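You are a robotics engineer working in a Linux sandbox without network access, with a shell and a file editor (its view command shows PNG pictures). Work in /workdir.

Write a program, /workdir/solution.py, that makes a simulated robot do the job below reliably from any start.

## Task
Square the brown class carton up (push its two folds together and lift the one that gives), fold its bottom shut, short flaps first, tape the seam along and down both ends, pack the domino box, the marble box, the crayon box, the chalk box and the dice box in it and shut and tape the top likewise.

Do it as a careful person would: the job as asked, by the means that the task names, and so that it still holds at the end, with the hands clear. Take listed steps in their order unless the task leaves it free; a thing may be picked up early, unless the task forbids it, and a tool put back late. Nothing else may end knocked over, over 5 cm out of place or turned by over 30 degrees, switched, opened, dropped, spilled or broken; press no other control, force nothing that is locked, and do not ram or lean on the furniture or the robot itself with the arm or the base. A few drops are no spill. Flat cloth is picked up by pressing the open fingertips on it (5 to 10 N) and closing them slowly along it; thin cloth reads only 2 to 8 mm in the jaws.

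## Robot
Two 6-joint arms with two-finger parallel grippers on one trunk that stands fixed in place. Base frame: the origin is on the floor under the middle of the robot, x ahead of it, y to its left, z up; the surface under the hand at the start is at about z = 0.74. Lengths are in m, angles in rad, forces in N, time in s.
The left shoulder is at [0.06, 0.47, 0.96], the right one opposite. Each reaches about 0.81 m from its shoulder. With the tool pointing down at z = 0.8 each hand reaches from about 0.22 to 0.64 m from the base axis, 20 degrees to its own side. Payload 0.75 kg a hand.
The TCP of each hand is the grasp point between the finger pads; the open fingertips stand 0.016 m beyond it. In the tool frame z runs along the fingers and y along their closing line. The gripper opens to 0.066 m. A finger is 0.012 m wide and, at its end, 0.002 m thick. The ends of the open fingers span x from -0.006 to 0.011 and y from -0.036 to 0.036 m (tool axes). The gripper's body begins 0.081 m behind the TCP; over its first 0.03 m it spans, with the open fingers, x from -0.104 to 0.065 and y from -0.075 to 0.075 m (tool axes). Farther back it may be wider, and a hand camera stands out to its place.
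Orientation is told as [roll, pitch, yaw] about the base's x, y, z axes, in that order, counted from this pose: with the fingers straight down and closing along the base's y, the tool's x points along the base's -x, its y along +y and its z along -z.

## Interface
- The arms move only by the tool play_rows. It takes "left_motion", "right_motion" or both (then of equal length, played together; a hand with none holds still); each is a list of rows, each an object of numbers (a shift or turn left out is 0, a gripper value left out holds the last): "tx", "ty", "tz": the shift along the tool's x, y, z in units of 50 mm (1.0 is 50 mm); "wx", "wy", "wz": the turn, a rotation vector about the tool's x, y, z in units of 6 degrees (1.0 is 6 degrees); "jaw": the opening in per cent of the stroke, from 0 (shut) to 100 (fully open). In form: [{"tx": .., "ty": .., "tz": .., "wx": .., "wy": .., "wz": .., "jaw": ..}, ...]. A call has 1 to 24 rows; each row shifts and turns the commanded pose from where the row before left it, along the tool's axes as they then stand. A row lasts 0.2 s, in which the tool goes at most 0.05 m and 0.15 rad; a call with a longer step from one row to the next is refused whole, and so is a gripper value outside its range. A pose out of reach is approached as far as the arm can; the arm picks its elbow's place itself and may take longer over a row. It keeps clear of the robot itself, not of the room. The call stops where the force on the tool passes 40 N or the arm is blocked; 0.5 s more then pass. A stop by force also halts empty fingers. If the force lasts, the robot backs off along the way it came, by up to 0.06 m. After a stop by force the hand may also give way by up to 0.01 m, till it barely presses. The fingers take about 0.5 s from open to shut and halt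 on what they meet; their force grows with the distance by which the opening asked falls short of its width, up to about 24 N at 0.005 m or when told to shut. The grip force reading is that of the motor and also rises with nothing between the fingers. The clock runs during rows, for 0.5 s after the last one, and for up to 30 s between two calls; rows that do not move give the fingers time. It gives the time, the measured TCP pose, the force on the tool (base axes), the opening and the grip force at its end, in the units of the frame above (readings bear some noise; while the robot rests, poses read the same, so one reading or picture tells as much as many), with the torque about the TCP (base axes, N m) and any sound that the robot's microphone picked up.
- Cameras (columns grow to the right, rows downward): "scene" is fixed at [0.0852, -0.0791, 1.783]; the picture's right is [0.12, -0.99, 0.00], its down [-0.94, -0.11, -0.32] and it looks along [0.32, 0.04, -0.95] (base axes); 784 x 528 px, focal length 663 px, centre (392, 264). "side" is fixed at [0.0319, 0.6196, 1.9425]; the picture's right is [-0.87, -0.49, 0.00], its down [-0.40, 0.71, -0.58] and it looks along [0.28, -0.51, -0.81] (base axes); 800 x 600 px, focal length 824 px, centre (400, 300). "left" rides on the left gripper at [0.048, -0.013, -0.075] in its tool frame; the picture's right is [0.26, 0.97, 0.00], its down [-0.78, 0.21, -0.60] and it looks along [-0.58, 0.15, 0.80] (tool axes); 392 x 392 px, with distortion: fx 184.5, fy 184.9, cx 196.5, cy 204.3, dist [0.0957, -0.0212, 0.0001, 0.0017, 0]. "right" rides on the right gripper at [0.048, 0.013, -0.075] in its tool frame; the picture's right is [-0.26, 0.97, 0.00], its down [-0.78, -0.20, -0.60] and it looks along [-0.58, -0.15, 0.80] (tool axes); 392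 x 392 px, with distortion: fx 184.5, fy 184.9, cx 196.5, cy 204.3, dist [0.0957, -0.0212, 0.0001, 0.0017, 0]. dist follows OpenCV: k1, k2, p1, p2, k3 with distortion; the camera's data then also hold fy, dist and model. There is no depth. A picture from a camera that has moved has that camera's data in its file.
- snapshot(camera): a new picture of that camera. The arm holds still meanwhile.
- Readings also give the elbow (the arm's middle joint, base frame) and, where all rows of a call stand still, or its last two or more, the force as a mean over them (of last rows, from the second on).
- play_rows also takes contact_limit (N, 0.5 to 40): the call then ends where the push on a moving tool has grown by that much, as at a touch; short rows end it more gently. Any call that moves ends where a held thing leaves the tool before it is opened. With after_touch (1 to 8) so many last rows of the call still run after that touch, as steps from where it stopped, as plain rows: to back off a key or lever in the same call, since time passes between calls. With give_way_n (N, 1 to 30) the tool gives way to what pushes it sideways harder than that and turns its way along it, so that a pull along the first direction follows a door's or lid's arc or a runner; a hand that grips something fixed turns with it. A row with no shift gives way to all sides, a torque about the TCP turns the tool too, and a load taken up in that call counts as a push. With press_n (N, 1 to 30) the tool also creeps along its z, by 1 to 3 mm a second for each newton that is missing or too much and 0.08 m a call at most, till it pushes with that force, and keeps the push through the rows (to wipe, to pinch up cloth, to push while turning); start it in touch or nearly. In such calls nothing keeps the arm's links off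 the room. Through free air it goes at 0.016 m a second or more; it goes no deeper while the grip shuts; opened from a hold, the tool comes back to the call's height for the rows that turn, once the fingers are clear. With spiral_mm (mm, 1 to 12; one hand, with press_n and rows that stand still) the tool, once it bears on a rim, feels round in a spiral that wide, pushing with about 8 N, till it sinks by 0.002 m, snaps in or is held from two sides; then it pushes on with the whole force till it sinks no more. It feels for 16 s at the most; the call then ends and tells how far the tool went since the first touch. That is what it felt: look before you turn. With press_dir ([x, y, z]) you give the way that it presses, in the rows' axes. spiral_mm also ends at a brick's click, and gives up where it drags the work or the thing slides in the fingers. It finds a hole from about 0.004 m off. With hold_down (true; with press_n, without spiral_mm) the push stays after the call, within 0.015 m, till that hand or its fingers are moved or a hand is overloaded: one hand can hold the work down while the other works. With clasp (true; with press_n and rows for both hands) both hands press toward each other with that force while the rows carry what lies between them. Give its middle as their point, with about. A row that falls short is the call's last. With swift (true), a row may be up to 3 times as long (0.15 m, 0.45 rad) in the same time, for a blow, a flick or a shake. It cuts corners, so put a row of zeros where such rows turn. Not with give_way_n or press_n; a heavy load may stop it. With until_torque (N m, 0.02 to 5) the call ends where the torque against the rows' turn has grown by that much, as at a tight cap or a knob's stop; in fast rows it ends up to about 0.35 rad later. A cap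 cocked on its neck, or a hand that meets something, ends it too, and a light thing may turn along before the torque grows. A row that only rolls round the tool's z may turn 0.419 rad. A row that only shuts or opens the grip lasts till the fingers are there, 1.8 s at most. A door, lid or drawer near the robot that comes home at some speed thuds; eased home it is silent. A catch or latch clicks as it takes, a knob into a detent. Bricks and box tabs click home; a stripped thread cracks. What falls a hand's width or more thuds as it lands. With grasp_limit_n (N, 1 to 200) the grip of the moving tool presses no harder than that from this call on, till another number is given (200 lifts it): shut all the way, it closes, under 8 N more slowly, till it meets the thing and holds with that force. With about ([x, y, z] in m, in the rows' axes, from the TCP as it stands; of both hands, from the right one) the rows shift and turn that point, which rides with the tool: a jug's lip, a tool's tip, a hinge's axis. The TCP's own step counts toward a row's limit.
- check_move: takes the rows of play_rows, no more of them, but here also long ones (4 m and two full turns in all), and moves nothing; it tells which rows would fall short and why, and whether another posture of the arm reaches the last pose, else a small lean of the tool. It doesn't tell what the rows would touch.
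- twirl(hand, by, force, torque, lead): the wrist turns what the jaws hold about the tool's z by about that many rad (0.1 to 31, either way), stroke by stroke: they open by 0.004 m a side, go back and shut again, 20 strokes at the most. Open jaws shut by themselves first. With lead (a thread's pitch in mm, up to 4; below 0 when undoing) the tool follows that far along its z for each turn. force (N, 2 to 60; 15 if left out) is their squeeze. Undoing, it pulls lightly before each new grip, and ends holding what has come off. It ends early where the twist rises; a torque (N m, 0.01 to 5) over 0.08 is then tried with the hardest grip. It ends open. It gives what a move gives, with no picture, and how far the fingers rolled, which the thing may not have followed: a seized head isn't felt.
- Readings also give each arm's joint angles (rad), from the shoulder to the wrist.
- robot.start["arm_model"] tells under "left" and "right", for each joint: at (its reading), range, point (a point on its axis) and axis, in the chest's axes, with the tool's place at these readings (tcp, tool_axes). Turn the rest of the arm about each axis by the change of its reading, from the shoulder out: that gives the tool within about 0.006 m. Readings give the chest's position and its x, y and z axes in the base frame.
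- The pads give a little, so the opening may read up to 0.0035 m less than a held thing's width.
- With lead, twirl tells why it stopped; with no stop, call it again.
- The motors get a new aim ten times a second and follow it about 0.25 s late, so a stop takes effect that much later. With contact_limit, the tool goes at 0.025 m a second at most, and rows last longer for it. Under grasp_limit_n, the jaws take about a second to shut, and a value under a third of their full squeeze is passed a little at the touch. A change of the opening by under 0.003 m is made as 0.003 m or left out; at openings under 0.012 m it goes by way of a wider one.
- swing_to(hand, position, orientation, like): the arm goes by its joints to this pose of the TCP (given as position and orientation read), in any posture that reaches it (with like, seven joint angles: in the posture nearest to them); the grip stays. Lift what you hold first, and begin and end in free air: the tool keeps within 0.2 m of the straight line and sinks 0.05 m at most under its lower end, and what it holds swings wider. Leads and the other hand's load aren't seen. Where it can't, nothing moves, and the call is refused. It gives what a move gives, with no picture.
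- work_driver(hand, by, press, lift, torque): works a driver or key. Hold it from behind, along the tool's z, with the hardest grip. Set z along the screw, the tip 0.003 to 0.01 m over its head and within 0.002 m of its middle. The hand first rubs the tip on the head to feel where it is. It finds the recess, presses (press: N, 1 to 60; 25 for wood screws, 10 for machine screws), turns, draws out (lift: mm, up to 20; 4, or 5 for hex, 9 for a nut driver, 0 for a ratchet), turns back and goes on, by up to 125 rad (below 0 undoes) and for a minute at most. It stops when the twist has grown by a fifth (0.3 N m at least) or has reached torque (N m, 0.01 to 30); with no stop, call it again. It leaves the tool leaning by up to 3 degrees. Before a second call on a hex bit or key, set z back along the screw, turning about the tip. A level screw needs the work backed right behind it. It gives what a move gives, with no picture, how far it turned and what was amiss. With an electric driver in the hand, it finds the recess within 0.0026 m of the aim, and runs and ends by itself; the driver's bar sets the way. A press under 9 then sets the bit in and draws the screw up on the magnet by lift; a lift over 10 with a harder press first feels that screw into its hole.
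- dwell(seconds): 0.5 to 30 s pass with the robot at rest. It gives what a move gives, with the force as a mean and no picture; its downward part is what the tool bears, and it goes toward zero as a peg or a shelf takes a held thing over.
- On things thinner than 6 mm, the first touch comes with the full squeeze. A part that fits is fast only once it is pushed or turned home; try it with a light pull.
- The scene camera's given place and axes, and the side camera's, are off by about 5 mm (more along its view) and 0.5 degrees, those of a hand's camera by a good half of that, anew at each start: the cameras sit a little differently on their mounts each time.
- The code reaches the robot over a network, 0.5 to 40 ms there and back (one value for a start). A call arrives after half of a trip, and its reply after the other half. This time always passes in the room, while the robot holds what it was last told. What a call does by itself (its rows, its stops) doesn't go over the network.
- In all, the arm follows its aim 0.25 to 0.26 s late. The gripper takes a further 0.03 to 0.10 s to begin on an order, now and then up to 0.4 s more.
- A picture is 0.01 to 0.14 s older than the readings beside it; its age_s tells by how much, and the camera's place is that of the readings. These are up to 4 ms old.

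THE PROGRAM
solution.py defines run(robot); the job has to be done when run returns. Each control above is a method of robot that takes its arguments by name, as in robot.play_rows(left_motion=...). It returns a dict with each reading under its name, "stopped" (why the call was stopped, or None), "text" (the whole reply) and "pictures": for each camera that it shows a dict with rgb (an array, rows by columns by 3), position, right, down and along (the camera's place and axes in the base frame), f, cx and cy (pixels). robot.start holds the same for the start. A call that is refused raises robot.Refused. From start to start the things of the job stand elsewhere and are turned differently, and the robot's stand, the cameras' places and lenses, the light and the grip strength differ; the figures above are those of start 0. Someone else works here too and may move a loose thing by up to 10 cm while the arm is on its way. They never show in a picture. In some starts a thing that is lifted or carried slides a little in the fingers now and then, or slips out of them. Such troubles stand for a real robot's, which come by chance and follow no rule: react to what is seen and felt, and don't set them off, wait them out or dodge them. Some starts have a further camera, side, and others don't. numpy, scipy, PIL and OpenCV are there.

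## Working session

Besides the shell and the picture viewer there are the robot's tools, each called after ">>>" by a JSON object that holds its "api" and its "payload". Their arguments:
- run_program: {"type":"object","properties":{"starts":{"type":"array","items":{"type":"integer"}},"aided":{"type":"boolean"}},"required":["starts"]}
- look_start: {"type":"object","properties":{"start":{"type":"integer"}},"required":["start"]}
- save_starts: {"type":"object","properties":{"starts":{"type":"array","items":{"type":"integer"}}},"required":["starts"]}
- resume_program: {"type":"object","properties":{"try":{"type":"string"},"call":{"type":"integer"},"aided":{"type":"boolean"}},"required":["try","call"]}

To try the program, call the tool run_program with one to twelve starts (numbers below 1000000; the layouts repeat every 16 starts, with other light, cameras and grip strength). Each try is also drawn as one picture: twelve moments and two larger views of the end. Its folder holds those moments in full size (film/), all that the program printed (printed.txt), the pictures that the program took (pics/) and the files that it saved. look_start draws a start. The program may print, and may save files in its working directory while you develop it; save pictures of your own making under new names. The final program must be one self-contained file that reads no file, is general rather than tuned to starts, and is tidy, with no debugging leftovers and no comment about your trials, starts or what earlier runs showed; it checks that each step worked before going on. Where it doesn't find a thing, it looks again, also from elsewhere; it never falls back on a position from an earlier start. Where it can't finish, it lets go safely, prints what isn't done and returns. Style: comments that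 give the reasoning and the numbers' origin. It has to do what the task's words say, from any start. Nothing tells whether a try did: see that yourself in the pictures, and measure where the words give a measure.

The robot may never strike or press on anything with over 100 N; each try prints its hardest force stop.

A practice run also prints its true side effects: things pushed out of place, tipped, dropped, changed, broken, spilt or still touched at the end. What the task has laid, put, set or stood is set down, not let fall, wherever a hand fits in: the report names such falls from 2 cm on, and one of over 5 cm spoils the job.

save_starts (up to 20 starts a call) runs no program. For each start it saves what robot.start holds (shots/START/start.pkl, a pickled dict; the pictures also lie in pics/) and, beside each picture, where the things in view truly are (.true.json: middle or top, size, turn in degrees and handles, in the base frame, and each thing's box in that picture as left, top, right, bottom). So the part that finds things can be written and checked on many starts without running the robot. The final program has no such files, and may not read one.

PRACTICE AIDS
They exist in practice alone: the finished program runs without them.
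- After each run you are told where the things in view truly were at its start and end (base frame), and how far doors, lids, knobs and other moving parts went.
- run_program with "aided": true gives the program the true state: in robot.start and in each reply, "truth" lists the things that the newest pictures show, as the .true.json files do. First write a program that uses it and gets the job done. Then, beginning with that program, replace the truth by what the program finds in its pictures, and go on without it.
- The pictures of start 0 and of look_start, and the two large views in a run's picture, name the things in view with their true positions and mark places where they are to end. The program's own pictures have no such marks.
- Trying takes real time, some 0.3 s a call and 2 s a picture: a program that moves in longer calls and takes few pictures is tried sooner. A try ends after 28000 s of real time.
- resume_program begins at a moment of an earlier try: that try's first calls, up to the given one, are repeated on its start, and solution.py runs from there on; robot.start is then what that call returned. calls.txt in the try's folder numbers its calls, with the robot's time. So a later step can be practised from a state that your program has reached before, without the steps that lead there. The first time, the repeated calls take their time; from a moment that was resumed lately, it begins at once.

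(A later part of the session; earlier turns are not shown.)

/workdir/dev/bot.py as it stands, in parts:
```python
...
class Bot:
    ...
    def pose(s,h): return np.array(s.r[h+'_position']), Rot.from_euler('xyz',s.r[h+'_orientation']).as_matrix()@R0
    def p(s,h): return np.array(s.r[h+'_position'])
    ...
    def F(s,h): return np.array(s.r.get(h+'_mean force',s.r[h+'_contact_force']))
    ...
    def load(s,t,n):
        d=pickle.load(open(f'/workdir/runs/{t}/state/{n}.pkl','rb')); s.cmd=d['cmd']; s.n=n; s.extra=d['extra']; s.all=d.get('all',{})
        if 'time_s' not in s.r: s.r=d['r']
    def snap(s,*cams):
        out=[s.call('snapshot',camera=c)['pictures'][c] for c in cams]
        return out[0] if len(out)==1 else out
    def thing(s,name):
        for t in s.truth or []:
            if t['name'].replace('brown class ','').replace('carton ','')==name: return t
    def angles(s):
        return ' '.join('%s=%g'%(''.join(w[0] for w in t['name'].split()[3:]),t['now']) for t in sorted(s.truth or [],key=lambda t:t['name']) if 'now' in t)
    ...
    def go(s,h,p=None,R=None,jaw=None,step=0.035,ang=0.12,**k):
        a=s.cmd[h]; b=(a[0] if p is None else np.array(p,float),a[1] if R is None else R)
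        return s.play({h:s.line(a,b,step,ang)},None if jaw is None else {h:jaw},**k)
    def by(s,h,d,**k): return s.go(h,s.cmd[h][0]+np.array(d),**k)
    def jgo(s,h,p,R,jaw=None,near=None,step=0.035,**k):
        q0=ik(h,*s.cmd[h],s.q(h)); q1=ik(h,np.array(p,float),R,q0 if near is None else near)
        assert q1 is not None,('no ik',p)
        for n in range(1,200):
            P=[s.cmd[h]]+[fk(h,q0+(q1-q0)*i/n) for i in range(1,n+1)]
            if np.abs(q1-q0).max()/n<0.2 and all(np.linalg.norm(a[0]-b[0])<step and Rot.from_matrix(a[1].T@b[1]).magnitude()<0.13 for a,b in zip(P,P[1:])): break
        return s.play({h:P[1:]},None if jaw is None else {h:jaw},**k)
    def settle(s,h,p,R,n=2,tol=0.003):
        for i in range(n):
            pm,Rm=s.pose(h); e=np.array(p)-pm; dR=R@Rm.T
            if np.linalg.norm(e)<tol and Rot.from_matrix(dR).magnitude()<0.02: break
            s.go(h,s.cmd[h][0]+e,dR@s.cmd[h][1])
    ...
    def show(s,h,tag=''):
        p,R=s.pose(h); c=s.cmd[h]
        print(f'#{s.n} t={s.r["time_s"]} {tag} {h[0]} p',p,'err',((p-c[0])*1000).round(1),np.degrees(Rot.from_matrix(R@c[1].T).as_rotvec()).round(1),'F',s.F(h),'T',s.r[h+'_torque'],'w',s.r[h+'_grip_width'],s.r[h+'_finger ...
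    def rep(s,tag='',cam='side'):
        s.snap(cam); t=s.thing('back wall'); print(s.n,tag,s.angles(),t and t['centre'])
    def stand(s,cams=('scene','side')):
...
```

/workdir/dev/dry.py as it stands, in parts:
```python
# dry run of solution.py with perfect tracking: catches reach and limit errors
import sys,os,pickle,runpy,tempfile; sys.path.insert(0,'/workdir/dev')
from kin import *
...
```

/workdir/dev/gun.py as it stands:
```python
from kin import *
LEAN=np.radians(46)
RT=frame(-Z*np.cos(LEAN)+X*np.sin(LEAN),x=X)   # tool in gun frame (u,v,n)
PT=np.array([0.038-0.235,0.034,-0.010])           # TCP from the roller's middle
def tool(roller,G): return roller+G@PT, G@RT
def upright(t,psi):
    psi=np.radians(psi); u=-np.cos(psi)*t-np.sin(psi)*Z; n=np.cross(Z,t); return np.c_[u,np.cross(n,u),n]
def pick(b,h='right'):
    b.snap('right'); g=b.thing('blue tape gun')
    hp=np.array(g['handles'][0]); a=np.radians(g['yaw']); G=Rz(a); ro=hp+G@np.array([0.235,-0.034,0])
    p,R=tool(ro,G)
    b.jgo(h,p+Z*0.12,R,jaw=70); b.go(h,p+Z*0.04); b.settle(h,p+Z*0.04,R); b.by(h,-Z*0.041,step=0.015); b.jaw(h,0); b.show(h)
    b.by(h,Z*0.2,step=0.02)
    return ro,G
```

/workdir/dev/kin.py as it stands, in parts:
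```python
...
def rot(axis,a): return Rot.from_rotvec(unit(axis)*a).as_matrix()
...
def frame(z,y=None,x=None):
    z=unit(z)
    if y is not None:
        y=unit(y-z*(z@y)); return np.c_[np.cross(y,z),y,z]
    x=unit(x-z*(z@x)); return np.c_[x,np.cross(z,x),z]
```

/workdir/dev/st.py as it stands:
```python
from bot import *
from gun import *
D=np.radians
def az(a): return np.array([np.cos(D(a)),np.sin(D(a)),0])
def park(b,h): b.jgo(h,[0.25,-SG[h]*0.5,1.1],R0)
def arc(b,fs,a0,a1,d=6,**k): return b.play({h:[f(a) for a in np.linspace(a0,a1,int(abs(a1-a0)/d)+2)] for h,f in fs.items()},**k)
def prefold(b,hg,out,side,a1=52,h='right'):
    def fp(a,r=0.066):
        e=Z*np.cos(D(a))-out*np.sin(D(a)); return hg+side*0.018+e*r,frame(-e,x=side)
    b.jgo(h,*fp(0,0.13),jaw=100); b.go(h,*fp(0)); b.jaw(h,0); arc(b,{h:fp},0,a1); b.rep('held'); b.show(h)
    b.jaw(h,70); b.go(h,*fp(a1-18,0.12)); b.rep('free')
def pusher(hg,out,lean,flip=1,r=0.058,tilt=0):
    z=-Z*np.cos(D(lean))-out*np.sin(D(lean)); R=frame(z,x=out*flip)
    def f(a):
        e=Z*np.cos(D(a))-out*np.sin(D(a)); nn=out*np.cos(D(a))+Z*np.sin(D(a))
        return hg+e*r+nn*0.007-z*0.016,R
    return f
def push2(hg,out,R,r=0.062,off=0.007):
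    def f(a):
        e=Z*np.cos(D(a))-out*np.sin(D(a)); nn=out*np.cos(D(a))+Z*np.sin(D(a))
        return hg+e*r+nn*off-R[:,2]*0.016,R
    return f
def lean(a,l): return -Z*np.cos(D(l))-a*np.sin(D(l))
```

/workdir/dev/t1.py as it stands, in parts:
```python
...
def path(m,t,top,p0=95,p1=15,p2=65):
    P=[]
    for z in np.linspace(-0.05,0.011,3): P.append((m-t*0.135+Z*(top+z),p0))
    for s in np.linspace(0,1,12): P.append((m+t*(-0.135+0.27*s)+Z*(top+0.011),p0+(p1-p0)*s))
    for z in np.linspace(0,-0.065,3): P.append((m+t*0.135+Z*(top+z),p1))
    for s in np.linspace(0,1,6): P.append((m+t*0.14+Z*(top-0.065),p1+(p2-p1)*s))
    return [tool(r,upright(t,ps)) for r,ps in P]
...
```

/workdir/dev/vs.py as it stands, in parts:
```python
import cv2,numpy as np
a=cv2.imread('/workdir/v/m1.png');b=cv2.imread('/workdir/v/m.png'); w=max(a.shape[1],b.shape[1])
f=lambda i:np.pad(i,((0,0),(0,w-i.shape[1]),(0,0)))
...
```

>>> {"api": "resume_program", "payload": {"try": "034_start0", "call": 246, "aided": true}}

```text
start 0: the program ran to its end; ended at 563 s after 30 calls; force stops 0; side effects: class carton back bottom is still touched; class carton front bottom is still touched; picture: runs/036_start0/film.png
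truly, at the start (base frame, m): brown class carton middle [0.387, -0.092, 0.742], turned -76.0 degrees; domino box middle [0.543, 0.148, 0.767], turned 0.0 degrees; brown class carton inside top [0.344, -0.103, 0.828], turned -76.0 degrees; marble box middle [0.41, 0.13, 0.768], turned -7.0 degrees; crayon box middle [0.422, 0.299, 0.763], turned -5.0 degrees; chalk box middle [0.549, 0.248, 0.762], turned 2.0 degrees; dice box middle [0.419, 0.213, 0.765], turned -1.0 degrees; brown class carton left bottom flap middle [0.292, -0.079, 0.749], turned to 0.0 degrees (shut 90.0, open 0.0); brown class carton front bottom flap middle [0.296, -0.114, 0.742], turned to 0.0 degrees (shut 90.0, open 0.0); brown class carton left wall middle [0.379, -0.058, 0.749], turned to 2.0 degrees (shut 90.0, open 0.0); goods board middle [0.485, 0.211, 0.744], turned -93.0 degrees; brown class carton back bottom flap middle [0.337, -0.279, 0.752], turned to 0.0 degrees (shut 90.0, open 0.0); brown class carton back wall middle [0.428, -0.257, 0.752], turned to 178.0 degrees (shut 90.0, open 0.0); brown class carton left top flap middle [0.466, -0.036, 0.749], turned to 0.0 degrees (shut 90.0, open 0.0); brown class carton front top flap middle [0.479, -0.07, 0.742], turned to 0.0 degrees (shut 90.0, open 0.0); brown class carton back top flap middle [0.519, -0.234, 0.752], turned to 0.0 degrees (shut 90.0, open 0.0)
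truly, at the end (base frame, m): brown class carton middle [0.357, -0.193, 0.876], turned -39.0 degrees; domino box middle [0.543, 0.148, 0.767], turned 0.0 degrees; brown class carton inside top [0.411, -0.126, 0.921], turned -39.0 degrees; marble box middle [0.4, 0.163, 0.768], turned -19.0 degrees; crayon box middle [0.422, 0.299, 0.763], turned -5.0 degrees; chalk box middle [0.549, 0.248, 0.762], turned 2.0 degrees; dice box middle [0.42, 0.216, 0.765], turned -5.0 degrees; brown class carton back bottom flap middle [0.433, -0.088, 0.928], turned to 88.2 degrees (shut 90.0, open 0.0); brown class carton left bottom flap middle [0.348, -0.073, 0.923], turned to 89.7 degrees (shut 90.0, open 0.0); brown class carton right bottom flap middle [0.469, -0.174, 0.924], turned to 89.6 degrees (shut 90.0, open 0.0); brown class carton front bottom flap middle [0.358, -0.192, 0.97], turned to 1.8 degrees (shut 90.0, open 0.0); brown class carton left wall middle [0.314, -0.047, 0.876], turned to 92.1 degrees (shut 90.0, open 0.0); brown class carton back wall middle [0.46, -0.054, 0.876], turned to 87.9 degrees (shut 90.0, open 0.0); brown class carton right wall middle [0.504, -0.2, 0.876], turned to 92.1 degrees (shut 90.0, open 0.0); brown class carton left top flap middle [0.314, -0.047, 0.786], turned to 0.0 degrees (shut 90.0, open 0.0); brown class carton back top flap middle [0.459, -0.056, 0.783], turned to 3.0 degrees (shut 90.0, open 0.0)
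truly, parts that move: brown class carton left bottom flap turns from 90 (shut) to 0 (open) degrees: 0 at the start, 0 to 89.7 on the way, 89.7 at the end; brown class carton front bottom flap turns from 90 (shut) to 0 (open) degrees: 0 at the start, -1.4 to 12 on the way, 1.8 at the end; brown class carton left wall turns from 90 (shut) to 0 (open) degrees: 2 at the start, 2 to 92.1 on the way, 92.1 at the end; brown class carton back bottom flap turns from 90 (shut) to 0 (open) degrees: 0 at the start, 0 to 88.2 on the way, 88.2 at the end; brown class carton back wall turns from 90 (shut) to 0 (open) degrees: 178 at the start, 87.9 to 178 on the way, 87.9 at the end; brown class carton left top flap turns from 90 (shut) to 0 (open) degrees: 0 at the start, 0 to 0 on the way, 0 at the end; brown class carton front top flap turns from 90 (shut) to 0 (open) degrees: 0 at the start, -1.4 to 0 on the way, -1.4 at the end; brown class carton back top flap turns from 90 (shut) to 0 (open) degrees: 0 at the start, 0 to 5 on the way, 3 at the end
] F [ 0.59 -0.5   0.57] T [-0.02, -0.05, 0.02] w 0.0395 0.0
#256 t=546.4  r p [ 0.416 -0.119  0.97 ] err [ 2.5  2.8 -0.2] [ 0.2  0.2 -0.7] F [1.96 0.93 8.04] T [-0.06, 0.12, 0.0] w 0.0 18.8
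258 left off bbf=63 btf=1.6 bw=92.3 fbf=-1.4 lbf=87.1 ltf=0 lw=87.7 rbf=89.1 rw=87.7 [0.433, -0.075, 0.876]
#258 t=547.6  l p [ 0.26  -0.069  0.975] err [-0.6  0.  -7.8] [ 1.3 -0.9 -0.5] F [ 0.  -0.8 -1.4] T [-0.03, 0.0, -0.11] w 0.0395 0.1
#258 t=547.6  r p [ 0.416 -0.119  0.97 ] err [ 2.5  2.8 -0.3] [ 0.2  0.2 -0.7] F [1.2 0.6 6.5] T [-0.03, 0.12, -0.02] w 0.0 18.8
260 flat bbf=82.7 btf=5 bw=92.3 fbf=-1.4 lbf=89 ltf=0 lw=87.7 rbf=89.6 rw=87.7 [0.436, -0.071, 0.876]
#260 t=548.8  l p [ 0.26  -0.069  0.976] err [-0.6  0.2 -6.9] [ 1.3 -0.9 -0.4] F [ 0.3 -0.2 -1.5] T [-0.04, 0.01, -0.06] w 0.0395 0.1
#260 t=548.8  r p [ 0.415 -0.12   0.95 ] err [2.  2.2 5.9] [ 0.3 -0.  -0.7] F [-0.2 -0.5  6.9] T [-0.04, 0.14, 0.04] w 0.0 18.5
262 m [ 0.383 -0.139] L,W 0.2437 0.1724 yaw -35.6 bbf=82.7 btf=5 bw=92.3 fbf=-1.4 lbf=89 ltf=0 lw=87.7 rbf=89.6 rw=87.7
269 20 bbf=86.6 btf=0.3 bw=90.1 fbf=12 lbf=89.5 lw=89.9 rbf=89.5 rtf=-0 rw=89.9 [0.426, -0.064, 0.876]
#269 t=557.5  l p [ 0.282 -0.13   0.98 ] err [-16.4  -6.7  -2.5] [ 0.   0.2 -1.2] F [-1.7 -4.3  2. ] T [-0.05, 0.01, 0.0] w 0.0659 1.0
#269 t=557.5  r p [ 0.414 -0.118  0.946] err [1.4 4.1 2. ] [ 0.2  0.  -0.6] F [0.  2.7 4.3] T [-0.02, 0.05, -0.01] w 0.0 18.8
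271 50 bbf=87.4 btf=2.2 bw=87.9 fbf=8.8 ftf=-1.4 lbf=89.7 lw=92.1 rbf=89.5 rw=92.1 [0.44, -0.059, 0.876]
#271 t=559.5  l p [ 0.294 -0.113  0.978] err [-18.1  -9.6   5.1] [-1.3 -0.4 -1.5] F [-1.1 -5.3  3.1] T [-0.16, 0.07, 0.01] w 0.0659 0.7
#271 t=559.5  r p [ 0.415 -0.118  0.946] err [1.9 4.1 1.7] [ 0.2  0.  -0.6] F [0.  1.3 3.4] T [0.01, 0.02, -0.04] w 0.0 18.6
273 75 bbf=87.9 btf=2.2 bw=87.9 fbf=5 ftf=-1.4 lbf=89.7 lw=92.1 rbf=89.5 rw=92.1 [0.455, -0.056, 0.876]
#273 t=561.3  l p [ 0.305 -0.101  0.972] err [-14.6  -7.4  15.2] [-1.9 -0.6 -1.3] F [-3.3 -0.3  2.6] T [-0.15, 0.04, -0.08] w 0.0659 0.9
#273 t=561.3  r p [ 0.416 -0.119  0.945] err [2.7 3.2 1.3] [ 0.2  0.  -0.7] F [1.2 0.2 3.3] T [-0.01, 0.01, 0.01] w 0.0 18.8
275 100 bbf=88.2 btf=3 bw=87.9 fbf=1.8 lbf=89.7 ltf=0 lw=92.1 rbf=89.6 rw=92.1 [0.46, -0.054, 0.876]
#275 t=563.1  l p [ 0.308 -0.098  0.951] err [-12.   -6.   17.5] [-1.5 -0.9 -1.2] F [-1.9 -3.1  2.6] T [-0.03, 0.06, 0.02] w 0.0659 0.7
#275 t=563.1  r p [ 0.416 -0.119  0.945] err [2.7 3.1 1. ] [ 0.2  0.  -0.7] F [0.7 2.5 2.9] T [0.03, 0.01, 0.0] w 0.0 19.4
```

```bash
cd /workdir; cat > solution.py <<'E'
import sys; sys.path.insert(0,'/workdir/dev')
from st import *
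def run(robot):
    b=Bot(robot); b.load('036_start0',262); top=0.927
    def sh(t): b.rep(t); b.show('left'); b.show('right')
    b.by('right',-Z*0.022,step=0.01); sh('press')
    m,u,d,th=b.stand(); n=np.cross(Z,u); b.extra=(m,u,d)
    def fn(a):
        k=np.clip(1-a/85,0,1); R=rot(u,-D(25)*k)@frame(lean(-u,38),x=-u)
        yN=R[:,1]*np.sign(R[:,1]@-n); e=Z*np.cos(D(a))+n*np.sin(D(a)); nn=-n*np.cos(D(a))+Z*np.sin(D(a))
        return m-0.087*d-0.055*u+Z*top+e*0.058+nn*0.004-yN*0.033-R[:,2]*0.016,R
    f={'left':fn}
    h='left'; p,Rl=f[h](-15); b.by(h,Z*0.06); b.jgo(h,p+Z*0.05,Rl,jaw=100); b.go(h,p); b.settle(h,p,Rl)
    a0=-15
    for a in (20,50,75,100):
        arc(b,f,a0,a); sh(a); a0=a
    b.snap('scene')
E
python dev/dry.py
```

```text
[] dry ok
```

>>> {"api": "resume_program", "payload": {"try": "036_start0", "call": 262, "aided": true}}

```text
start 0: the program ran to its end; ended at 564 s after 17 calls; force stops 0; side effects: class carton back bottom is still touched; class carton front bottom is still touched; picture: runs/037_start0/film.png
truly, at the start (base frame, m): brown class carton middle [0.387, -0.092, 0.742], turned -76.0 degrees; domino box middle [0.543, 0.148, 0.767], turned 0.0 degrees; brown class carton inside top [0.344, -0.103, 0.828], turned -76.0 degrees; marble box middle [0.41, 0.13, 0.768], turned -7.0 degrees; crayon box middle [0.422, 0.299, 0.763], turned -5.0 degrees; chalk box middle [0.549, 0.248, 0.762], turned 2.0 degrees; dice box middle [0.419, 0.213, 0.765], turned -1.0 degrees; brown class carton left bottom flap middle [0.292, -0.079, 0.749], turned to 0.0 degrees (shut 90.0, open 0.0); brown class carton front bottom flap middle [0.296, -0.114, 0.742], turned to 0.0 degrees (shut 90.0, open 0.0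); brown class carton left wall middle [0.379, -0.058, 0.749], turned to 2.0 degrees (shut 90.0, open 0.0); goods board middle [0.485, 0.211, 0.744], turned -93.0 degrees; brown class carton back bottom flap middle [0.337, -0.279, 0.752], turned to 0.0 degrees (shut 90.0, open 0.0); brown class carton back wall middle [0.428, -0.257, 0.752], turned to 178.0 degrees (shut 90.0, open 0.0); brown class carton left top flap middle [0.466, -0.036, 0.749], turned to 0.0 degrees (shut 90.0, open 0.0); brown class carton front top flap middle [0.479, -0.07, 0.742], turned to 0.0 degrees (shut 90.0, open 0.0); brown class carton back top flap middle [0.519, -0.234, 0.752], turned to 0.0 degrees (shut 90.0, open 0.0)
truly, at the end (base frame, m): brown class carton middle [0.35, -0.216, 0.876], turned -27.0 degrees; domino box middle [0.543, 0.148, 0.767], turned 0.0 degrees; brown class carton inside top [0.391, -0.138, 0.919], turned -27.0 degrees; marble box middle [0.4, 0.163, 0.768], turned -19.0 degrees; crayon box middle [0.422, 0.299, 0.763], turned -5.0 degrees; chalk box middle [0.549, 0.248, 0.762], turned 2.0 degrees; dice box middle [0.42, 0.216, 0.765], turned -5.0 degrees; brown class carton back bottom flap middle [0.416, -0.102, 0.924], turned to 90.3 degrees (shut 90.0, open 0.0); brown class carton left bottom flap middle [0.323, -0.104, 0.921], turned to 90.0 degrees (shut 90.0, open 0.0); brown class carton right bottom flap middle [0.464, -0.174, 0.921], turned to 90.0 degrees (shut 90.0, open 0.0); brown class carton front bottom flap middle [0.368, -0.182, 0.95], turned to 57.2 degrees (shut 90.0, open 0.0); brown class carton back wall middle [0.436, -0.065, 0.872], turned to 92.1 degrees (shut 90.0, open 0.0); brown class carton left wall middle [0.285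, -0.084, 0.874], turned to 87.9 degrees (shut 90.0, open 0.0); brown class carton right wall middle [0.501, -0.197, 0.874], turned to 87.9 degrees (shut 90.0, open 0.0); brown class carton back top flap middle [0.429, -0.078, 0.781], turned to 17.5 degrees (shut 90.0, open 0.0); brown class carton left top flap middle [0.284, -0.086, 0.784], turned to 0.5 degrees (shut 90.0, open 0.0)
truly, parts that move: brown class carton left bottom flap turns from 90 (shut) to 0 (open) degrees: 0 at the start, 0 to 90 on the way, 90 at the end; brown class carton front bottom flap turns from 90 (shut) to 0 (open) degrees: 0 at the start, -1.4 to 57.2 on the way, 57.2 at the end; brown class carton left wall turns from 90 (shut) to 0 (open) degrees: 2 at the start, 2 to 87.9 on the way, 87.9 at the end; brown class carton back bottom flap turns from 90 (shut) to 0 (open) degrees: 0 at the start, 0 to 90.3 on the way, 90.3 at the end; brown class carton back wall turns from 90 (shut) to 0 (open) degrees: 178 at the start, 92.1 to 178 on the way, 92.1 at the end; brown class carton left top flap turns from 90 (shut) to 0 (open) degrees: 0 at the start, 0 to 0.5 on the way, 0.5 at the end; brown class carton front top flap turns from 90 (shut) to 0 (open) degrees: 0 at the start, 0 to 0 on the way, 0 at the end; brown class carton back top flap turns from 90 (shut) to 0 (open) degrees: 0 at the start, 0 to 17.5 on the way, 17.5 at the end
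264 press bbf=90.3 btf=8.8 bw=92.3 fbf=-1.4 lbf=90 ltf=0 lw=87.7 rbf=90 rw=87.7 [0.44, -0.066, 0.876]
#264 t=550.0  l p [ 0.26  -0.069  0.976] err [-0.4  0.1 -6.6] [ 1.2 -0.8 -0.4] F [ 0.2 -0.3 -1.8] T [-0.04, -0.04, -0.07] w 0.0395 0.0
#264 t=550.0  r p [ 0.418 -0.116  0.941] err [ 4.7  6.3 19. ] [ 1.9 -1.1 -0.9] F [ 1.7 -0.6 21.4] T [-0.13, 0.23, 0.09] w 0.0 18.9
266 m [ 0.387 -0.135] L,W 0.2431 0.1732 yaw -35.5 bbf=90.3 btf=8.8 bw=92.3 fbf=-1.4 lbf=90 ltf=0 lw=87.7 rbf=90 rw=87.7
272 20 bbf=90.3 btf=17.4 bw=92.1 fbf=12.8 lbf=90 lw=87.9 rbf=90 rtf=-0.2 rw=87.9 [0.435, -0.067, 0.872]
#272 t=558.1  l p [ 0.298 -0.13   0.976] err [-13.1  -6.2  -7.8] [ 0.3  0.3 -1.1] F [-0.3 -8.3  0.6] T [0.17, 0.0, 0.11] w 0.0659 0.5
#272 t=558.1  r p [ 0.422 -0.12   0.939] err [ 9.   2.1 17.4] [ 1.8 -1.2 -1.7] F [ 3.3  0.3 18.2] T [-0.06, 0.16, 0.02] w 0.0 19.2
274 50 bbf=90.3 btf=17.5 bw=92.2 fbf=22 lbf=90 lw=87.8 rbf=90 rtf=-0.5 rw=87.8 [0.435, -0.065, 0.872]
#274 t=560.1  l p [ 0.302 -0.117  0.978] err [-23.4 -13.2   4.1] [-1.8  0.2 -1.7] F [-2.  -9.9  3.4] T [-0.22, 0.1, 0.02] w 0.0659 0.3
#274 t=560.1  r p [ 0.421 -0.118  0.939] err [ 8.4  4.1 17.2] [ 2.  -1.4 -1.5] F [ 3.9  1.5 17.2] T [-0.08, 0.15, 0.0] w 0.0 18.4
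276 75 bbf=90.3 btf=17.5 bw=92.2 fbf=34.7 lbf=90 lw=87.8 rbf=90 rtf=-0.5 rw=87.8 [0.436, -0.065, 0.872]
#276 t=561.9  l p [ 0.306 -0.108  0.977] err [-26.3 -14.3  20.6] [-3.1 -0.1 -2.3] F [-5.  -1.7  5.3] T [-0.33, 0.18, -0.11] w 0.0659 0.9
#276 t=561.9  r p [ 0.421 -0.118  0.939] err [ 8.3  4.4 17.1] [ 2.  -1.4 -1.5] F [ 3.1  0.5 16.8] T [0.01, 0.11, -0.04] w 0.0 18.7
278 100 bbf=90.3 btf=17.5 bw=92.1 fbf=57.2 lbf=90 ltf=0.5 lw=87.9 rbf=90 rw=87.9 [0.436, -0.065, 0.872]
#278 t=563.6  l p [ 0.314 -0.104  0.962] err [-19.5 -12.1  28.5] [-3.  -0.9 -1.7] F [-4.   0.3 10.2] T [-0.2, 0.25, -0.08] w 0.0659 0.8
#278 t=563.6  r p [ 0.421 -0.118  0.939] err [ 8.4  4.3 17.1] [ 2.  -1.4 -1.6] F [ 2.5  0.  19.1] T [0.02, 0.1, 0.0] w 0.0 18.5
```

```bash
cd /workdir; cat > solution.py <<'E'
import sys; sys.path.insert(0,'/workdir/dev')
from st import *
def run(robot):
    b=Bot(robot); b.load('037_start0',279); top=0.925
    def sh(t): b.rep(t); b.show('left'); b.show('right')
    m,u,d,th=b.stand(); n=np.cross(Z,u)
    h='left'; R=frame(lean(-u,40),x=-u); p=m-0.075*u+Z*(top+0.003)-R[:,2]*0.016
    for i in range(4):
        e=p-b.p(h); dR=R@b.pose(h)[1].T
        b.go(h,b.cmd[h][0]+e*0.8,dR@b.cmd[h][1],step=0.01); b.rep(i); b.show(h)
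    b.by('right',Z*0.1); sh('right off')
    m,u,d,th=b.stand(); b.extra=(m,u,d)
    pick(b); b.snap('scene','side','right')
E
python dev/dry.py
```

```text
[] dry ok
```

>>> {"api": "resume_program", "payload": {"try": "037_start0", "call": 279, "aided": true}}

```text
start 0: the program crashed; ended at 568 s after 15 calls; force stops 0; side effects: class carton back bottom is still touched; class carton front bottom is still touched; picture: runs/038_start0/film.png
truly, at the start (base frame, m): brown class carton middle [0.387, -0.092, 0.742], turned -76.0 degrees; domino box middle [0.543, 0.148, 0.767], turned 0.0 degrees; brown class carton inside top [0.344, -0.103, 0.828], turned -76.0 degrees; marble box middle [0.41, 0.13, 0.768], turned -7.0 degrees; crayon box middle [0.422, 0.299, 0.763], turned -5.0 degrees; chalk box middle [0.549, 0.248, 0.762], turned 2.0 degrees; dice box middle [0.419, 0.213, 0.765], turned -1.0 degrees; brown class carton left bottom flap middle [0.292, -0.079, 0.749], turned to 0.0 degrees (shut 90.0, open 0.0); brown class carton front bottom flap middle [0.296, -0.114, 0.742], turned to 0.0 degrees (shut 90.0, open 0.0); brown class carton left wall middle [0.379, -0.058, 0.749], turned to 2.0 degrees (shut 90.0, open 0.0); goods board middle [0.485, 0.211, 0.744], turned -93.0 degrees; brown class carton back bottom flap middle [0.337, -0.279, 0.752], turned to 0.0 degrees (shut 90.0, open 0.0); brown class carton back wall middle [0.428, -0.257, 0.752], turned to 178.0 degrees (shut 90.0, open 0.0); brown class carton left top flap middle [0.466, -0.036, 0.749], turned to 0.0 degrees (shut 90.0, open 0.0); brown class carton front top flap middle [0.479, -0.07, 0.742], turned to 0.0 degrees (shut 90.0, open 0.0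); brown class carton back top flap middle [0.519, -0.234, 0.752], turned to 0.0 degrees (shut 90.0, open 0.0)
truly, at the end (base frame, m): brown class carton middle [0.349, -0.219, 0.876], turned -27.0 degrees; domino box middle [0.543, 0.148, 0.767], turned 0.0 degrees; brown class carton inside top [0.389, -0.141, 0.919], turned -27.0 degrees; marble box middle [0.4, 0.163, 0.768], turned -19.0 degrees; crayon box middle [0.422, 0.299, 0.763], turned -5.0 degrees; chalk box middle [0.549, 0.248, 0.762], turned 2.0 degrees; dice box middle [0.42, 0.216, 0.765], turned -5.0 degrees; brown class carton left bottom flap middle [0.321, -0.108, 0.922], turned to 90.0 degrees (shut 90.0, open 0.0); brown class carton left wall middle [0.283, -0.087, 0.875], turned to 87.9 degrees (shut 90.0, open 0.0); brown class carton back bottom flap middle [0.414, -0.105, 0.925], turned to 90.3 degrees (shut 90.0, open 0.0); brown class carton front bottom flap middle [0.369, -0.18, 0.928], turned to 88.2 degrees (shut 90.0, open 0.0); brown class carton right bottom flap middle [0.462, -0.178, 0.922], turned to 90.0 degrees (shut 90.0, open 0.0); brown class carton back wall middle [0.434, -0.068, 0.873], turned to 92.1 degrees (shut 90.0, open 0.0); brown class carton left top flap middle [0.283, -0.089, 0.785], turned to 0.5 degrees (shut 90.0, open 0.0); brown class carton right wall middle [0.499, -0.2, 0.875], turned to 87.9 degrees (shut 90.0, open 0.0); brown class carton front top flap middle [0.348, -0.22, 0.783], turned to 0.4 degrees (shut 90.0, open 0.0)
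truly, parts that move: brown class carton left bottom flap turns from 90 (shut) to 0 (open) degrees: 0 at the start, 0 to 90 on the way, 90 at the end; brown class carton front bottom flap turns from 90 (shut) to 0 (open) degrees: 0 at the start, -1.4 to 90.3 on the way, 88.2 at the end; brown class carton left wall turns from 90 (shut) to 0 (open) degrees: 2 at the start, 2 to 87.9 on the way, 87.9 at the end; brown class carton back bottom flap turns from 90 (shut) to 0 (open) degrees: 0 at the start, 0 to 90.3 on the way, 90.3 at the end; brown class carton back wall turns from 90 (shut) to 0 (open) degrees: 178 at the start, 92.1 to 178 on the way, 92.1 at the end; brown class carton left top flap turns from 90 (shut) to 0 (open) degrees: 0 at the start, 0 to 0.5 on the way, 0.5 at the end; brown class carton front top flap turns from 90 (shut) to 0 (open) degrees: 0 at the start, 0 to 0.4 on the way, 0.4 at the end; brown class carton back top flap turns from 90 (shut) to 0 (open) degrees: 0 at the start, 0 to 17.5 on the way, 17.4 at the end
281 m [ 0.392 -0.141] L,W 0.2437 0.1715 yaw -27.1 bbf=90.3 btf=17.5 bw=92.1 fbf=57.2 lbf=90 ltf=0.5 lw=87.9 rbf=90 rw=87.9
283 0 bbf=90.3 btf=17.5 bw=92.1 fbf=90.3 lbf=90 ltf=0.5 lw=87.9 rbf=90 rw=87.9 [0.436, -0.065, 0.872]
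#283 t=564.7  l p [ 0.322 -0.099  0.941] err [-13.8  -8.5  25.2] [-2.  -1.3 -2.1] F [-5.1  4.9  9.7] T [-0.14, 0.11, -0.23] w 0.0655 0.2
285 1 bbf=90.3 btf=17.5 bw=92.1 fbf=89.7 lbf=90 ltf=0.5 lw=87.9 rbf=90 rw=87.9 [0.436, -0.065, 0.872]
#285 t=565.5  l p [ 0.322 -0.099  0.942] err [-9.  -6.4 26.3] [-1.8 -1.7 -1.3] F [-4.3  3.7 14.1] T [0.25, 0.03, 0.16] w 0.0657 0.4
287 2 bbf=90.3 btf=17.5 bw=92.1 fbf=89.5 lbf=90 ltf=0.5 lw=87.9 rbf=90 rw=87.9 [0.435, -0.065, 0.872]
#287 t=566.2  l p [ 0.322 -0.099  0.942] err [-4.3 -4.2 27.2] [-1.7 -2.  -0.5] F [-3.9  4.4 14.1] T [0.21, 0.01, 0.22] w 0.0657 0.0
289 3 bbf=90.3 btf=17.4 bw=92.1 fbf=89.5 lbf=90 ltf=0.5 lw=87.9 rbf=90 rw=87.9 [0.435, -0.065, 0.872]
#289 t=567.0  l p [ 0.323 -0.099  0.941] err [ 0.4 -2.  28.1] [-1.7 -2.1 -0. ] F [-3.3  6.2 14. ] T [0.27, -0.04, 0.17] w 0.0657 0.6
291 right off bbf=90.3 bw=92.1 fbf=88.2 ftf=0.4 lbf=90 ltf=0.5 lw=87.9 rbf=90 rw=87.9 [0.434, -0.068, 0.873]
#291 t=568.1  l p [ 0.321 -0.102  0.943] err [-1.2 -4.7 29.2] [-2.3 -2.1 -0.2] F [-1.7  2.1 12.5] T [0.12, -0.08, 0.2] w 0.0655 0.0
#291 t=568.1  r p [ 0.414 -0.121  1.009] err [  1.1   0.9 -12.7] [-1.   1.1 -0.5] F [-1.1 -0.9 -1.4] T [0.02, -0.08, 0.04] w 0.0 19.0
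293 m [ 0.391 -0.144] L,W 0.2437 0.175 yaw -27.1 bbf=90.3 bw=92.1 fbf=88.2 ftf=0.4 lbf=90 ltf=0.5 lw=87.9 rbf=90 rw=87.9
Traceback (most recent call last):
  File "solution.py", line 13, in run
    pick(b); b.snap('scene','side','right')
    ~~~~^^^
  File "/workdir/dev/gun.py", line 10, in pick
    hp=np.array(g['handles'][0]); a=np.radians(g['yaw']); G=Rz(a); ro=hp+G@np.array([0.235,-0.034,0])
                ~^^^^^^^^^^^
TypeError: 'NoneType' object is not subscriptable
```

```bash
cd /workdir; python - <<'E'
s=open('dev/gun.py').read()
s=s.replace("b.snap('right'); g=b.thing('blue tape gun')","g=g or b.all['blue tape gun']").replace("def pick(b,h='right'):","def pick(b,h='right',g=None):")
s+='''def roller(b,h='right'):
    p,R=b.pose(h); G=R@RT.T; return p-G@PT,G
G0={'handles':[[0.363,-0.592,0.769]],'yaw':10.0}
'''
open('dev/gun.py','w').write(s)
E
cat > solution.py <<'E'
import sys; sys.path.insert(0,'/workdir/dev')
from st import *
def run(robot):
    b=Bot(robot); b.load('038_start0',293); top=0.928
    m=np.array([0.391,-0.144,0]); u=az(-27.1); t=-u; h='right'
    pick(b,g=G0)
    def sh(tag):
        b.snap('side'); r,G=roller(b); print(b.n,tag,'roller s,lat,z',np.array([(r-m)@t,(r-m)@np.cross(Z,t),r[2]-top]),'F',b.F(h),b.r['right_grip_width'],b.angles())
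    P=lambda s,z,psi:tool(m+t*s+Z*(top+z),upright(t,psi))
    b.by(h,Z*0.12); b.jgo(h,*P(-0.17,0.03,95)); b.go(h,*P(-0.16,-0.05,95)); b.settle(h,*P(-0.16,-0.05,95)); sh('ready'); b.snap('right','left','scene')
    for i in range(4): b.by(h,t*0.011); sh(i)
    b.snap('right','scene')
    for i in range(3): b.by(h,Z*0.018); sh(i)
    b.snap('right','scene')
E
python dev/dry.py
```

```text
[] dry ok
```

>>> {"api": "resume_program", "payload": {"try": "038_start0", "call": 293, "aided": true}}

```text
start 0: the program ran to its end; ended at 600 s after 36 calls; force stops 0; side effects: class carton back bottom is still touched; class carton front bottom is still touched; class gun is still touched; picture: runs/039_start0/film.png
truly, at the start (base frame, m): brown class carton middle [0.387, -0.092, 0.742], turned -76.0 degrees; domino box middle [0.543, 0.148, 0.767], turned 0.0 degrees; brown class carton inside top [0.344, -0.103, 0.828], turned -76.0 degrees; marble box middle [0.41, 0.13, 0.768], turned -7.0 degrees; crayon box middle [0.422, 0.299, 0.763], turned -5.0 degrees; chalk box middle [0.549, 0.248, 0.762], turned 2.0 degrees; dice box middle [0.419, 0.213, 0.765], turned -1.0 degrees; brown class carton left bottom flap middle [0.292, -0.079, 0.749], turned to 0.0 degrees (shut 90.0, open 0.0); brown class carton front bottom flap middle [0.296, -0.114, 0.742], turned to 0.0 degrees (shut 90.0, open 0.0); brown class carton left wall middle [0.379, -0.058, 0.749], turned to 2.0 degrees (shut 90.0, open 0.0); goods board middle [0.485, 0.211, 0.744], turned -93.0 degrees; brown class carton back bottom flap middle [0.337, -0.279, 0.752], turned to 0.0 degrees (shut 90.0, open 0.0); brown class carton back wall middle [0.428, -0.257, 0.752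], turned to 178.0 degrees (shut 90.0, open 0.0); brown class carton left top flap middle [0.466, -0.036, 0.749], turned to 0.0 degrees (shut 90.0, open 0.0); brown class carton front top flap middle [0.479, -0.07, 0.742], turned to 0.0 degrees (shut 90.0, open 0.0); brown class carton back top flap middle [0.519, -0.234, 0.752], turned to 0.0 degrees (shut 90.0, open 0.0)
truly, at the end (base frame, m): brown class carton middle [0.348, -0.22, 0.876], turned -27.0 degrees; domino box middle [0.543, 0.148, 0.767], turned 0.0 degrees; brown class carton inside top [0.388, -0.142, 0.92], turned -27.0 degrees; marble box middle [0.4, 0.163, 0.768], turned -19.0 degrees; crayon box middle [0.422, 0.299, 0.763], turned -5.0 degrees; chalk box middle [0.549, 0.248, 0.762], turned 2.0 degrees; dice box middle [0.42, 0.216, 0.765], turned -5.0 degrees; brown class carton left bottom flap middle [0.321, -0.109, 0.922], turned to 90.0 degrees (shut 90.0, open 0.0); brown class carton left wall middle [0.283, -0.088, 0.875], turned to 87.7 degrees (shut 90.0, open 0.0); blue tape gun middle [0.55, -0.223, 1.084], turned 92.0 degrees; brown class carton front bottom flap middle [0.368, -0.181, 0.928], turned to 88.2 degrees (shut 90.0, open 0.0); brown class carton back bottom flap middle [0.414, -0.106, 0.925], turned to 90.3 degrees (shut 90.0, open 0.0); brown class carton back wall middle [0.434, -0.069, 0.874], turned to 92.3 degrees (shut 90.0, open 0.0); brown class carton left top flap middle [0.283, -0.09, 0.785], turned to 0.4 degrees (shut 90.0, open 0.0); brown class carton right bottom flap middle [0.462, -0.179, 0.922], turned to 90.0 degrees (shut 90.0, open 0.0); brown class carton back top flap middle [0.428, -0.08, 0.781], turned to 15.1 degrees (shut 90.0, open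 0.0)
truly, parts that move: brown class carton left bottom flap turns from 90 (shut) to 0 (open) degrees: 0 at the start, 0 to 90 on the way, 90 at the end; brown class carton front bottom flap turns from 90 (shut) to 0 (open) degrees: 0 at the start, 0 to 90.3 on the way, 88.2 at the end; brown class carton left wall turns from 90 (shut) to 0 (open) degrees: 2 at the start, 2 to 87.9 on the way, 87.7 at the end; brown class carton back bottom flap turns from 90 (shut) to 0 (open) degrees: 0 at the start, 0 to 90.3 on the way, 90.3 at the end; brown class carton back wall turns from 90 (shut) to 0 (open) degrees: 178 at the start, 92.1 to 178 on the way, 92.3 at the end; brown class carton left top flap turns from 90 (shut) to 0 (open) degrees: 0 at the start, 0 to 0.5 on the way, 0.4 at the end; brown class carton front top flap turns from 90 (shut) to 0 (open) degrees: 0 at the start, 0 to 0.8 on the way, 0.8 at the end; brown class carton back top flap turns from 90 (shut) to 0 (open) degrees: 0 at the start, 0 to 17.5 on the way, 15.1 at the end
#300 t=580.6  r p [ 0.401 -0.586  0.76 ] err [-3.8  6.2 -3.8] [0.6 0.5 0.1] F [-1.42  0.94  1.49] T [0.01, 0.12, 0.08] w 0.0228 23.7
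308 ready roller s,lat,z [-0.159  0.    -0.049] F [ 1.7  1.  -4.5] 0.0219 bbf=90.3 bw=92.3 fbf=88.2 ftf=0.8 lbf=90 ltf=0.5 lw=87.7 rbf=90
313 0 roller s,lat,z [-0.151 -0.003 -0.043] F [ 4.6  1.2 -3.1] 0.0219 bbf=90.3 btf=15.1 bw=92.3 fbf=88.2 lbf=90 ltf=0.4 lw=87.7 rbf=90
315 1 roller s,lat,z [-0.14  -0.003 -0.043] F [ 4.9  1.1 -1.7] 0.0219 bbf=90.3 btf=15.1 bw=92.3 fbf=88.2 lbf=90 ltf=0.4 lw=87.7 rbf=90
317 2 roller s,lat,z [-0.134 -0.001 -0.041] F [ 5.7  0.9 -2.6] 0.0219 bbf=90.3 btf=15.1 bw=92.3 fbf=88.2 lbf=90 ltf=0.4 lw=87.7 rbf=90
319 3 roller s,lat,z [-0.134  0.003 -0.041] F [ 6.9 -0.4 -4.2] 0.0219 bbf=90.3 btf=15.1 bw=92.3 fbf=88.2 lbf=90 ltf=0.4 lw=87.7 rbf=90
323 0 roller s,lat,z [-0.133  0.006 -0.029] F [ 2.4 -1.6 -5.7] 0.0219 bbf=90.3 btf=15.1 bw=92.3 fbf=88.2 lbf=90 ltf=0.4 lw=87.7 rbf=90
325 1 roller s,lat,z [-0.134  0.005 -0.007] F [ 1.3 -1.7 -6. ] 0.0219 bbf=90.3 btf=15.1 bw=92.3 fbf=88.2 lbf=90 ltf=0.4 lw=87.7 rbf=90
327 2 roller s,lat,z [-0.117 -0.004  0.021] F [-3.3 -0.6 -4.8] 0.0219 bbf=90.3 btf=15.1 bw=92.3 fbf=88.2 lbf=90 ltf=0.4 lw=87.7 rbf=90
```

```bash
cd /workdir; ls runs/039_start0/pics | grep png | tr '\n' ' '; cat > dev/pk.py <<'E'
import sys,glob,cv2,numpy as np,os
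# pk.py run cols size name[:x0,y0,x1,y1] ... : picks pictures (index from the end if negative: side-1) into v/m.png
run=sorted(glob.glob('/workdir/runs/'+sys.argv[1]+'*'))[-1]; cols=int(sys.argv[2]); S=int(sys.argv[3]); ims=[]
import re
for a in sys.argv[4:]:
    nm,*c=a.split(':'); cam,i=re.match(r'([a-z]+)(-?\d+)',nm).groups()
    fs=[f for f in sorted(glob.glob(run+f'/pics/*_{cam}.png'),key=lambda f:int(os.path.basename(f).split('_')[0])) if not os.path.basename(f).startswith('000')]
    f=fs[int(i)]; im=cv2.imread(f)
    if c: x0,y0,x1,y1=map(int,c[0].split(',')); im=im[y0:y1,x0:x1]
    k=S/max(im.shape[:2]); im=cv2.resize(im,None,fx=k,fy=k,interpolation=cv2.INTER_CUBIC if k>1 else cv2.INTER_AREA)
    im=(255*(im/255.)**float(os.environ.get('GAM',0.8))).astype(np.uint8); cv2.putText(im,os.path.basename(f)[:-4],(3,14),0,0.5,(0,255,255),1); ims.append(im)
h=max(i.shape[0] for i in ims); w=max(i.shape[1] for i in ims)
out=np.zeros((h*((len(ims)+cols-1)//cols),w*cols,3),np.uint8)
for k,i in enumerate(ims): out[k//cols*h:k//cols*h+i.shape[0],k%cols*w:k%cols*w+i.shape[1]]=i
cv2.imwrite('/workdir/v/m.png',out)
E
python dev/pk.py 039 3 420 right-2 right-1 left-1 side-4:280,60,620,400 side-1:280,60,620,400 scene-1:330,100,670,440
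```

```text
357_side.png 373_side.png 374_right.png 375_left.png 376_scene.png 378_side.png 380_side.png 382_side.png 384_side.png 385_right.png 386_scene.png 388_side.png 390_side.png 392_side.png 393_right.png 394_scene.png 
```

View /workdir/v/m.png

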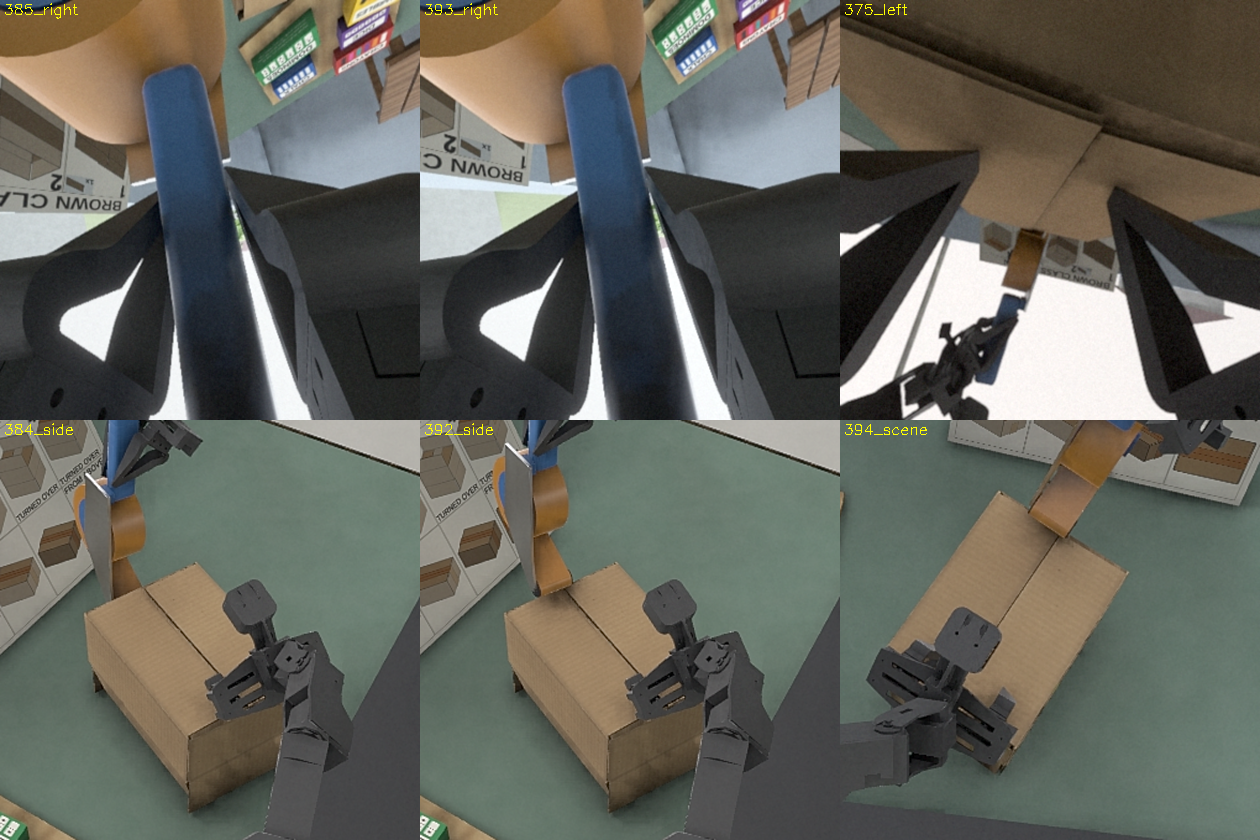

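```bash
cd /workdir; cat > solution.py <<'E'
import sys; sys.path.insert(0,'/workdir/dev')
from st import *
def run(robot):
    b=Bot(robot); b.load('039_start0',329); top=0.928
    m=np.array([0.391,-0.144,0]); u=az(-27.1); t=-u; h='right'; nl=np.cross(Z,t)
    def sh(tag):
        b.snap('side'); r,G=roller(b); print(b.n,tag,'roller s,lat,z',np.array([(r-m)@t,(r-m)@nl,r[2]-top]),'F',b.F(h),b.r['right_grip_width'],b.angles())
    P=lambda s,z,psi:tool(m+t*s+Z*(top+z)+nl*0.008,upright(t,psi))
    off=b.cmd[h][0]-b.p(h); print(off)
    def Q(*a): p,R=P(*a); return p,R
    b.go(h,*Q(-0.112,0.012,95),step=0.01); sh('on')
    b.go(h,*Q(-0.11,0.004,92),step=0.01); sh('on')
    for s,ps in ((-0.08,88),(-0.05,85),(-0.02,82)):
        b.go(h,*Q(s,0.004,ps),step=0.01); sh(s)
    b.snap('scene','left')
E
python dev/dry.py
```

```text
[] dry ok
```

>>> {"api": "resume_program", "payload": {"try": "039_start0", "call": 329, "aided": true}}

```text
start 0: the program ran to its end; ended at 607 s after 12 calls; force stops 0; side effects: class carton back bottom is still touched; class gun is still touched; picture: runs/040_start0/film.png
truly, at the start (base frame, m): brown class carton middle [0.387, -0.092, 0.742], turned -76.0 degrees; domino box middle [0.543, 0.148, 0.767], turned 0.0 degrees; brown class carton inside top [0.344, -0.103, 0.828], turned -76.0 degrees; marble box middle [0.41, 0.13, 0.768], turned -7.0 degrees; crayon box middle [0.422, 0.299, 0.763], turned -5.0 degrees; chalk box middle [0.549, 0.248, 0.762], turned 2.0 degrees; dice box middle [0.419, 0.213, 0.765], turned -1.0 degrees; brown class carton left bottom flap middle [0.292, -0.079, 0.749], turned to 0.0 degrees (shut 90.0, open 0.0); brown class carton front bottom flap middle [0.296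, -0.114, 0.742], turned to 0.0 degrees (shut 90.0, open 0.0); brown class carton left wall middle [0.379, -0.058, 0.749], turned to 2.0 degrees (shut 90.0, open 0.0); goods board middle [0.485, 0.211, 0.744], turned -93.0 degrees; brown class carton back bottom flap middle [0.337, -0.279, 0.752], turned to 0.0 degrees (shut 90.0, open 0.0); brown class carton back wall middle [0.428, -0.257, 0.752], turned to 178.0 degrees (shut 90.0, open 0.0); brown class carton left top flap middle [0.466, -0.036, 0.749], turned to 0.0 degrees (shut 90.0, open 0.0); brown class carton front top flap middle [0.479, -0.07, 0.742], turned to 0.0 degrees (shut 90.0, open 0.0); brown class carton back top flap middle [0.519, -0.234, 0.752], turned to 0.0 degrees (shut 90.0, open 0.0)
truly, at the end (base frame, m): brown class carton middle [0.348, -0.22, 0.876], turned -27.0 degrees; domino box middle [0.543, 0.148, 0.767], turned 0.0 degrees; brown class carton inside top [0.388, -0.142, 0.92], turned -27.0 degrees; marble box middle [0.4, 0.163, 0.768], turned -19.0 degrees; crayon box middle [0.422, 0.299, 0.763], turned -5.0 degrees; chalk box middle [0.549, 0.248, 0.762], turned 2.0 degrees; dice box middle [0.42, 0.216, 0.765], turned -5.0 degrees; brown class carton left bottom flap middle [0.321, -0.109, 0.922], turned to 90.0 degrees (shut 90.0, open 0.0); brown class carton left wall middle [0.283, -0.088, 0.875], turned to 87.7 degrees (shut 90.0, open 0.0); blue tape gun middle [0.449, -0.178, 1.089], turned -25.0 degrees; brown class carton front bottom flap middle [0.368, -0.181, 0.926], turned to 90.3 degrees (shut 90.0, open 0.0); brown class carton back bottom flap middle [0.414, -0.107, 0.925], turned to 90.3 degrees (shut 90.0, open 0.0); brown class carton back wall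 middle [0.434, -0.069, 0.874], turned to 92.3 degrees (shut 90.0, open 0.0); brown class carton left top flap middle [0.282, -0.09, 0.785], turned to 0.4 degrees (shut 90.0, open 0.0); brown class carton right bottom flap middle [0.462, -0.179, 0.922], turned to 90.0 degrees (shut 90.0, open 0.0); brown class carton back top flap middle [0.428, -0.08, 0.781], turned to 14.9 degrees (shut 90.0, open 0.0)
truly, parts that move: brown class carton left bottom flap turns from 90 (shut) to 0 (open) degrees: 0 at the start, 0 to 90 on the way, 90 at the end; brown class carton front bottom flap turns from 90 (shut) to 0 (open) degrees: 0 at the start, 0 to 90.3 on the way, 90.3 at the end; brown class carton left wall turns from 90 (shut) to 0 (open) degrees: 2 at the start, 2 to 87.9 on the way, 87.7 at the end; brown class carton back bottom flap turns from 90 (shut) to 0 (open) degrees: 0 at the start, 0 to 90.3 on the way, 90.3 at the end; brown class carton back wall turns from 90 (shut) to 0 (open) degrees: 178 at the start, 92.1 to 178 on the way, 92.3 at the end; brown class carton left top flap turns from 90 (shut) to 0 (open) degrees: 0 at the start, 0 to 0.5 on the way, 0.4 at the end; brown class carton front top flap turns from 90 (shut) to 0 (open) degrees: 0 at the start, 0 to 0.8 on the way, 0.8 at the end; brown class carton back top flap turns from 90 (shut) to 0 (open) degrees: 0 at the start, 0 to 15.6 on the way, 14.9 at the end
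[-0.001  0.     0.016]
   !! 330 heard: rip
331 on roller s,lat,z [-0.119  0.004  0.013] F [6.2 0.4 9. ] 0.0219 bbf=90.3 btf=15.1 bw=92.3 fbf=90.3 lbf=90 ltf=0.4 lw=87.7 rbf=90
333 on roller s,lat,z [-0.119  0.004  0.013] F [ 4.5 -0.7 11.5] 0.0219 bbf=90.3 btf=15 bw=92.3 fbf=90.3 lbf=90 ltf=0.4 lw=87.7 rbf=90
335 -0.08 roller s,lat,z [-0.109  0.007  0.013] F [ 5.7 -0.3 11.8] 0.0222 bbf=90.3 btf=14.9 bw=92.3 fbf=90.3 lbf=90 ltf=0.4 lw=87.7 rbf=90
337 -0.05 roller s,lat,z [-0.069  0.005  0.011] F [2.4 0.1 9.7] 0.0241 bbf=90.3 btf=14.9 bw=92.3 fbf=90.3 lbf=90 ltf=0.4 lw=87.7 rbf=90
   !! 338 heard: rip
339 -0.02 roller s,lat,z [-0.033  0.003  0.011] F [2.8 0.5 8.4] 0.0239 bbf=90.3 btf=14.9 bw=92.3 fbf=90.3 lbf=90 ltf=0.4 lw=87.7 rbf=90
```

```bash
cd /workdir; python dev/pk.py 040 3 420 side-1:280,60,620,400 scene-1:330,100,670,440 left-1
```

```text
(no output)
```

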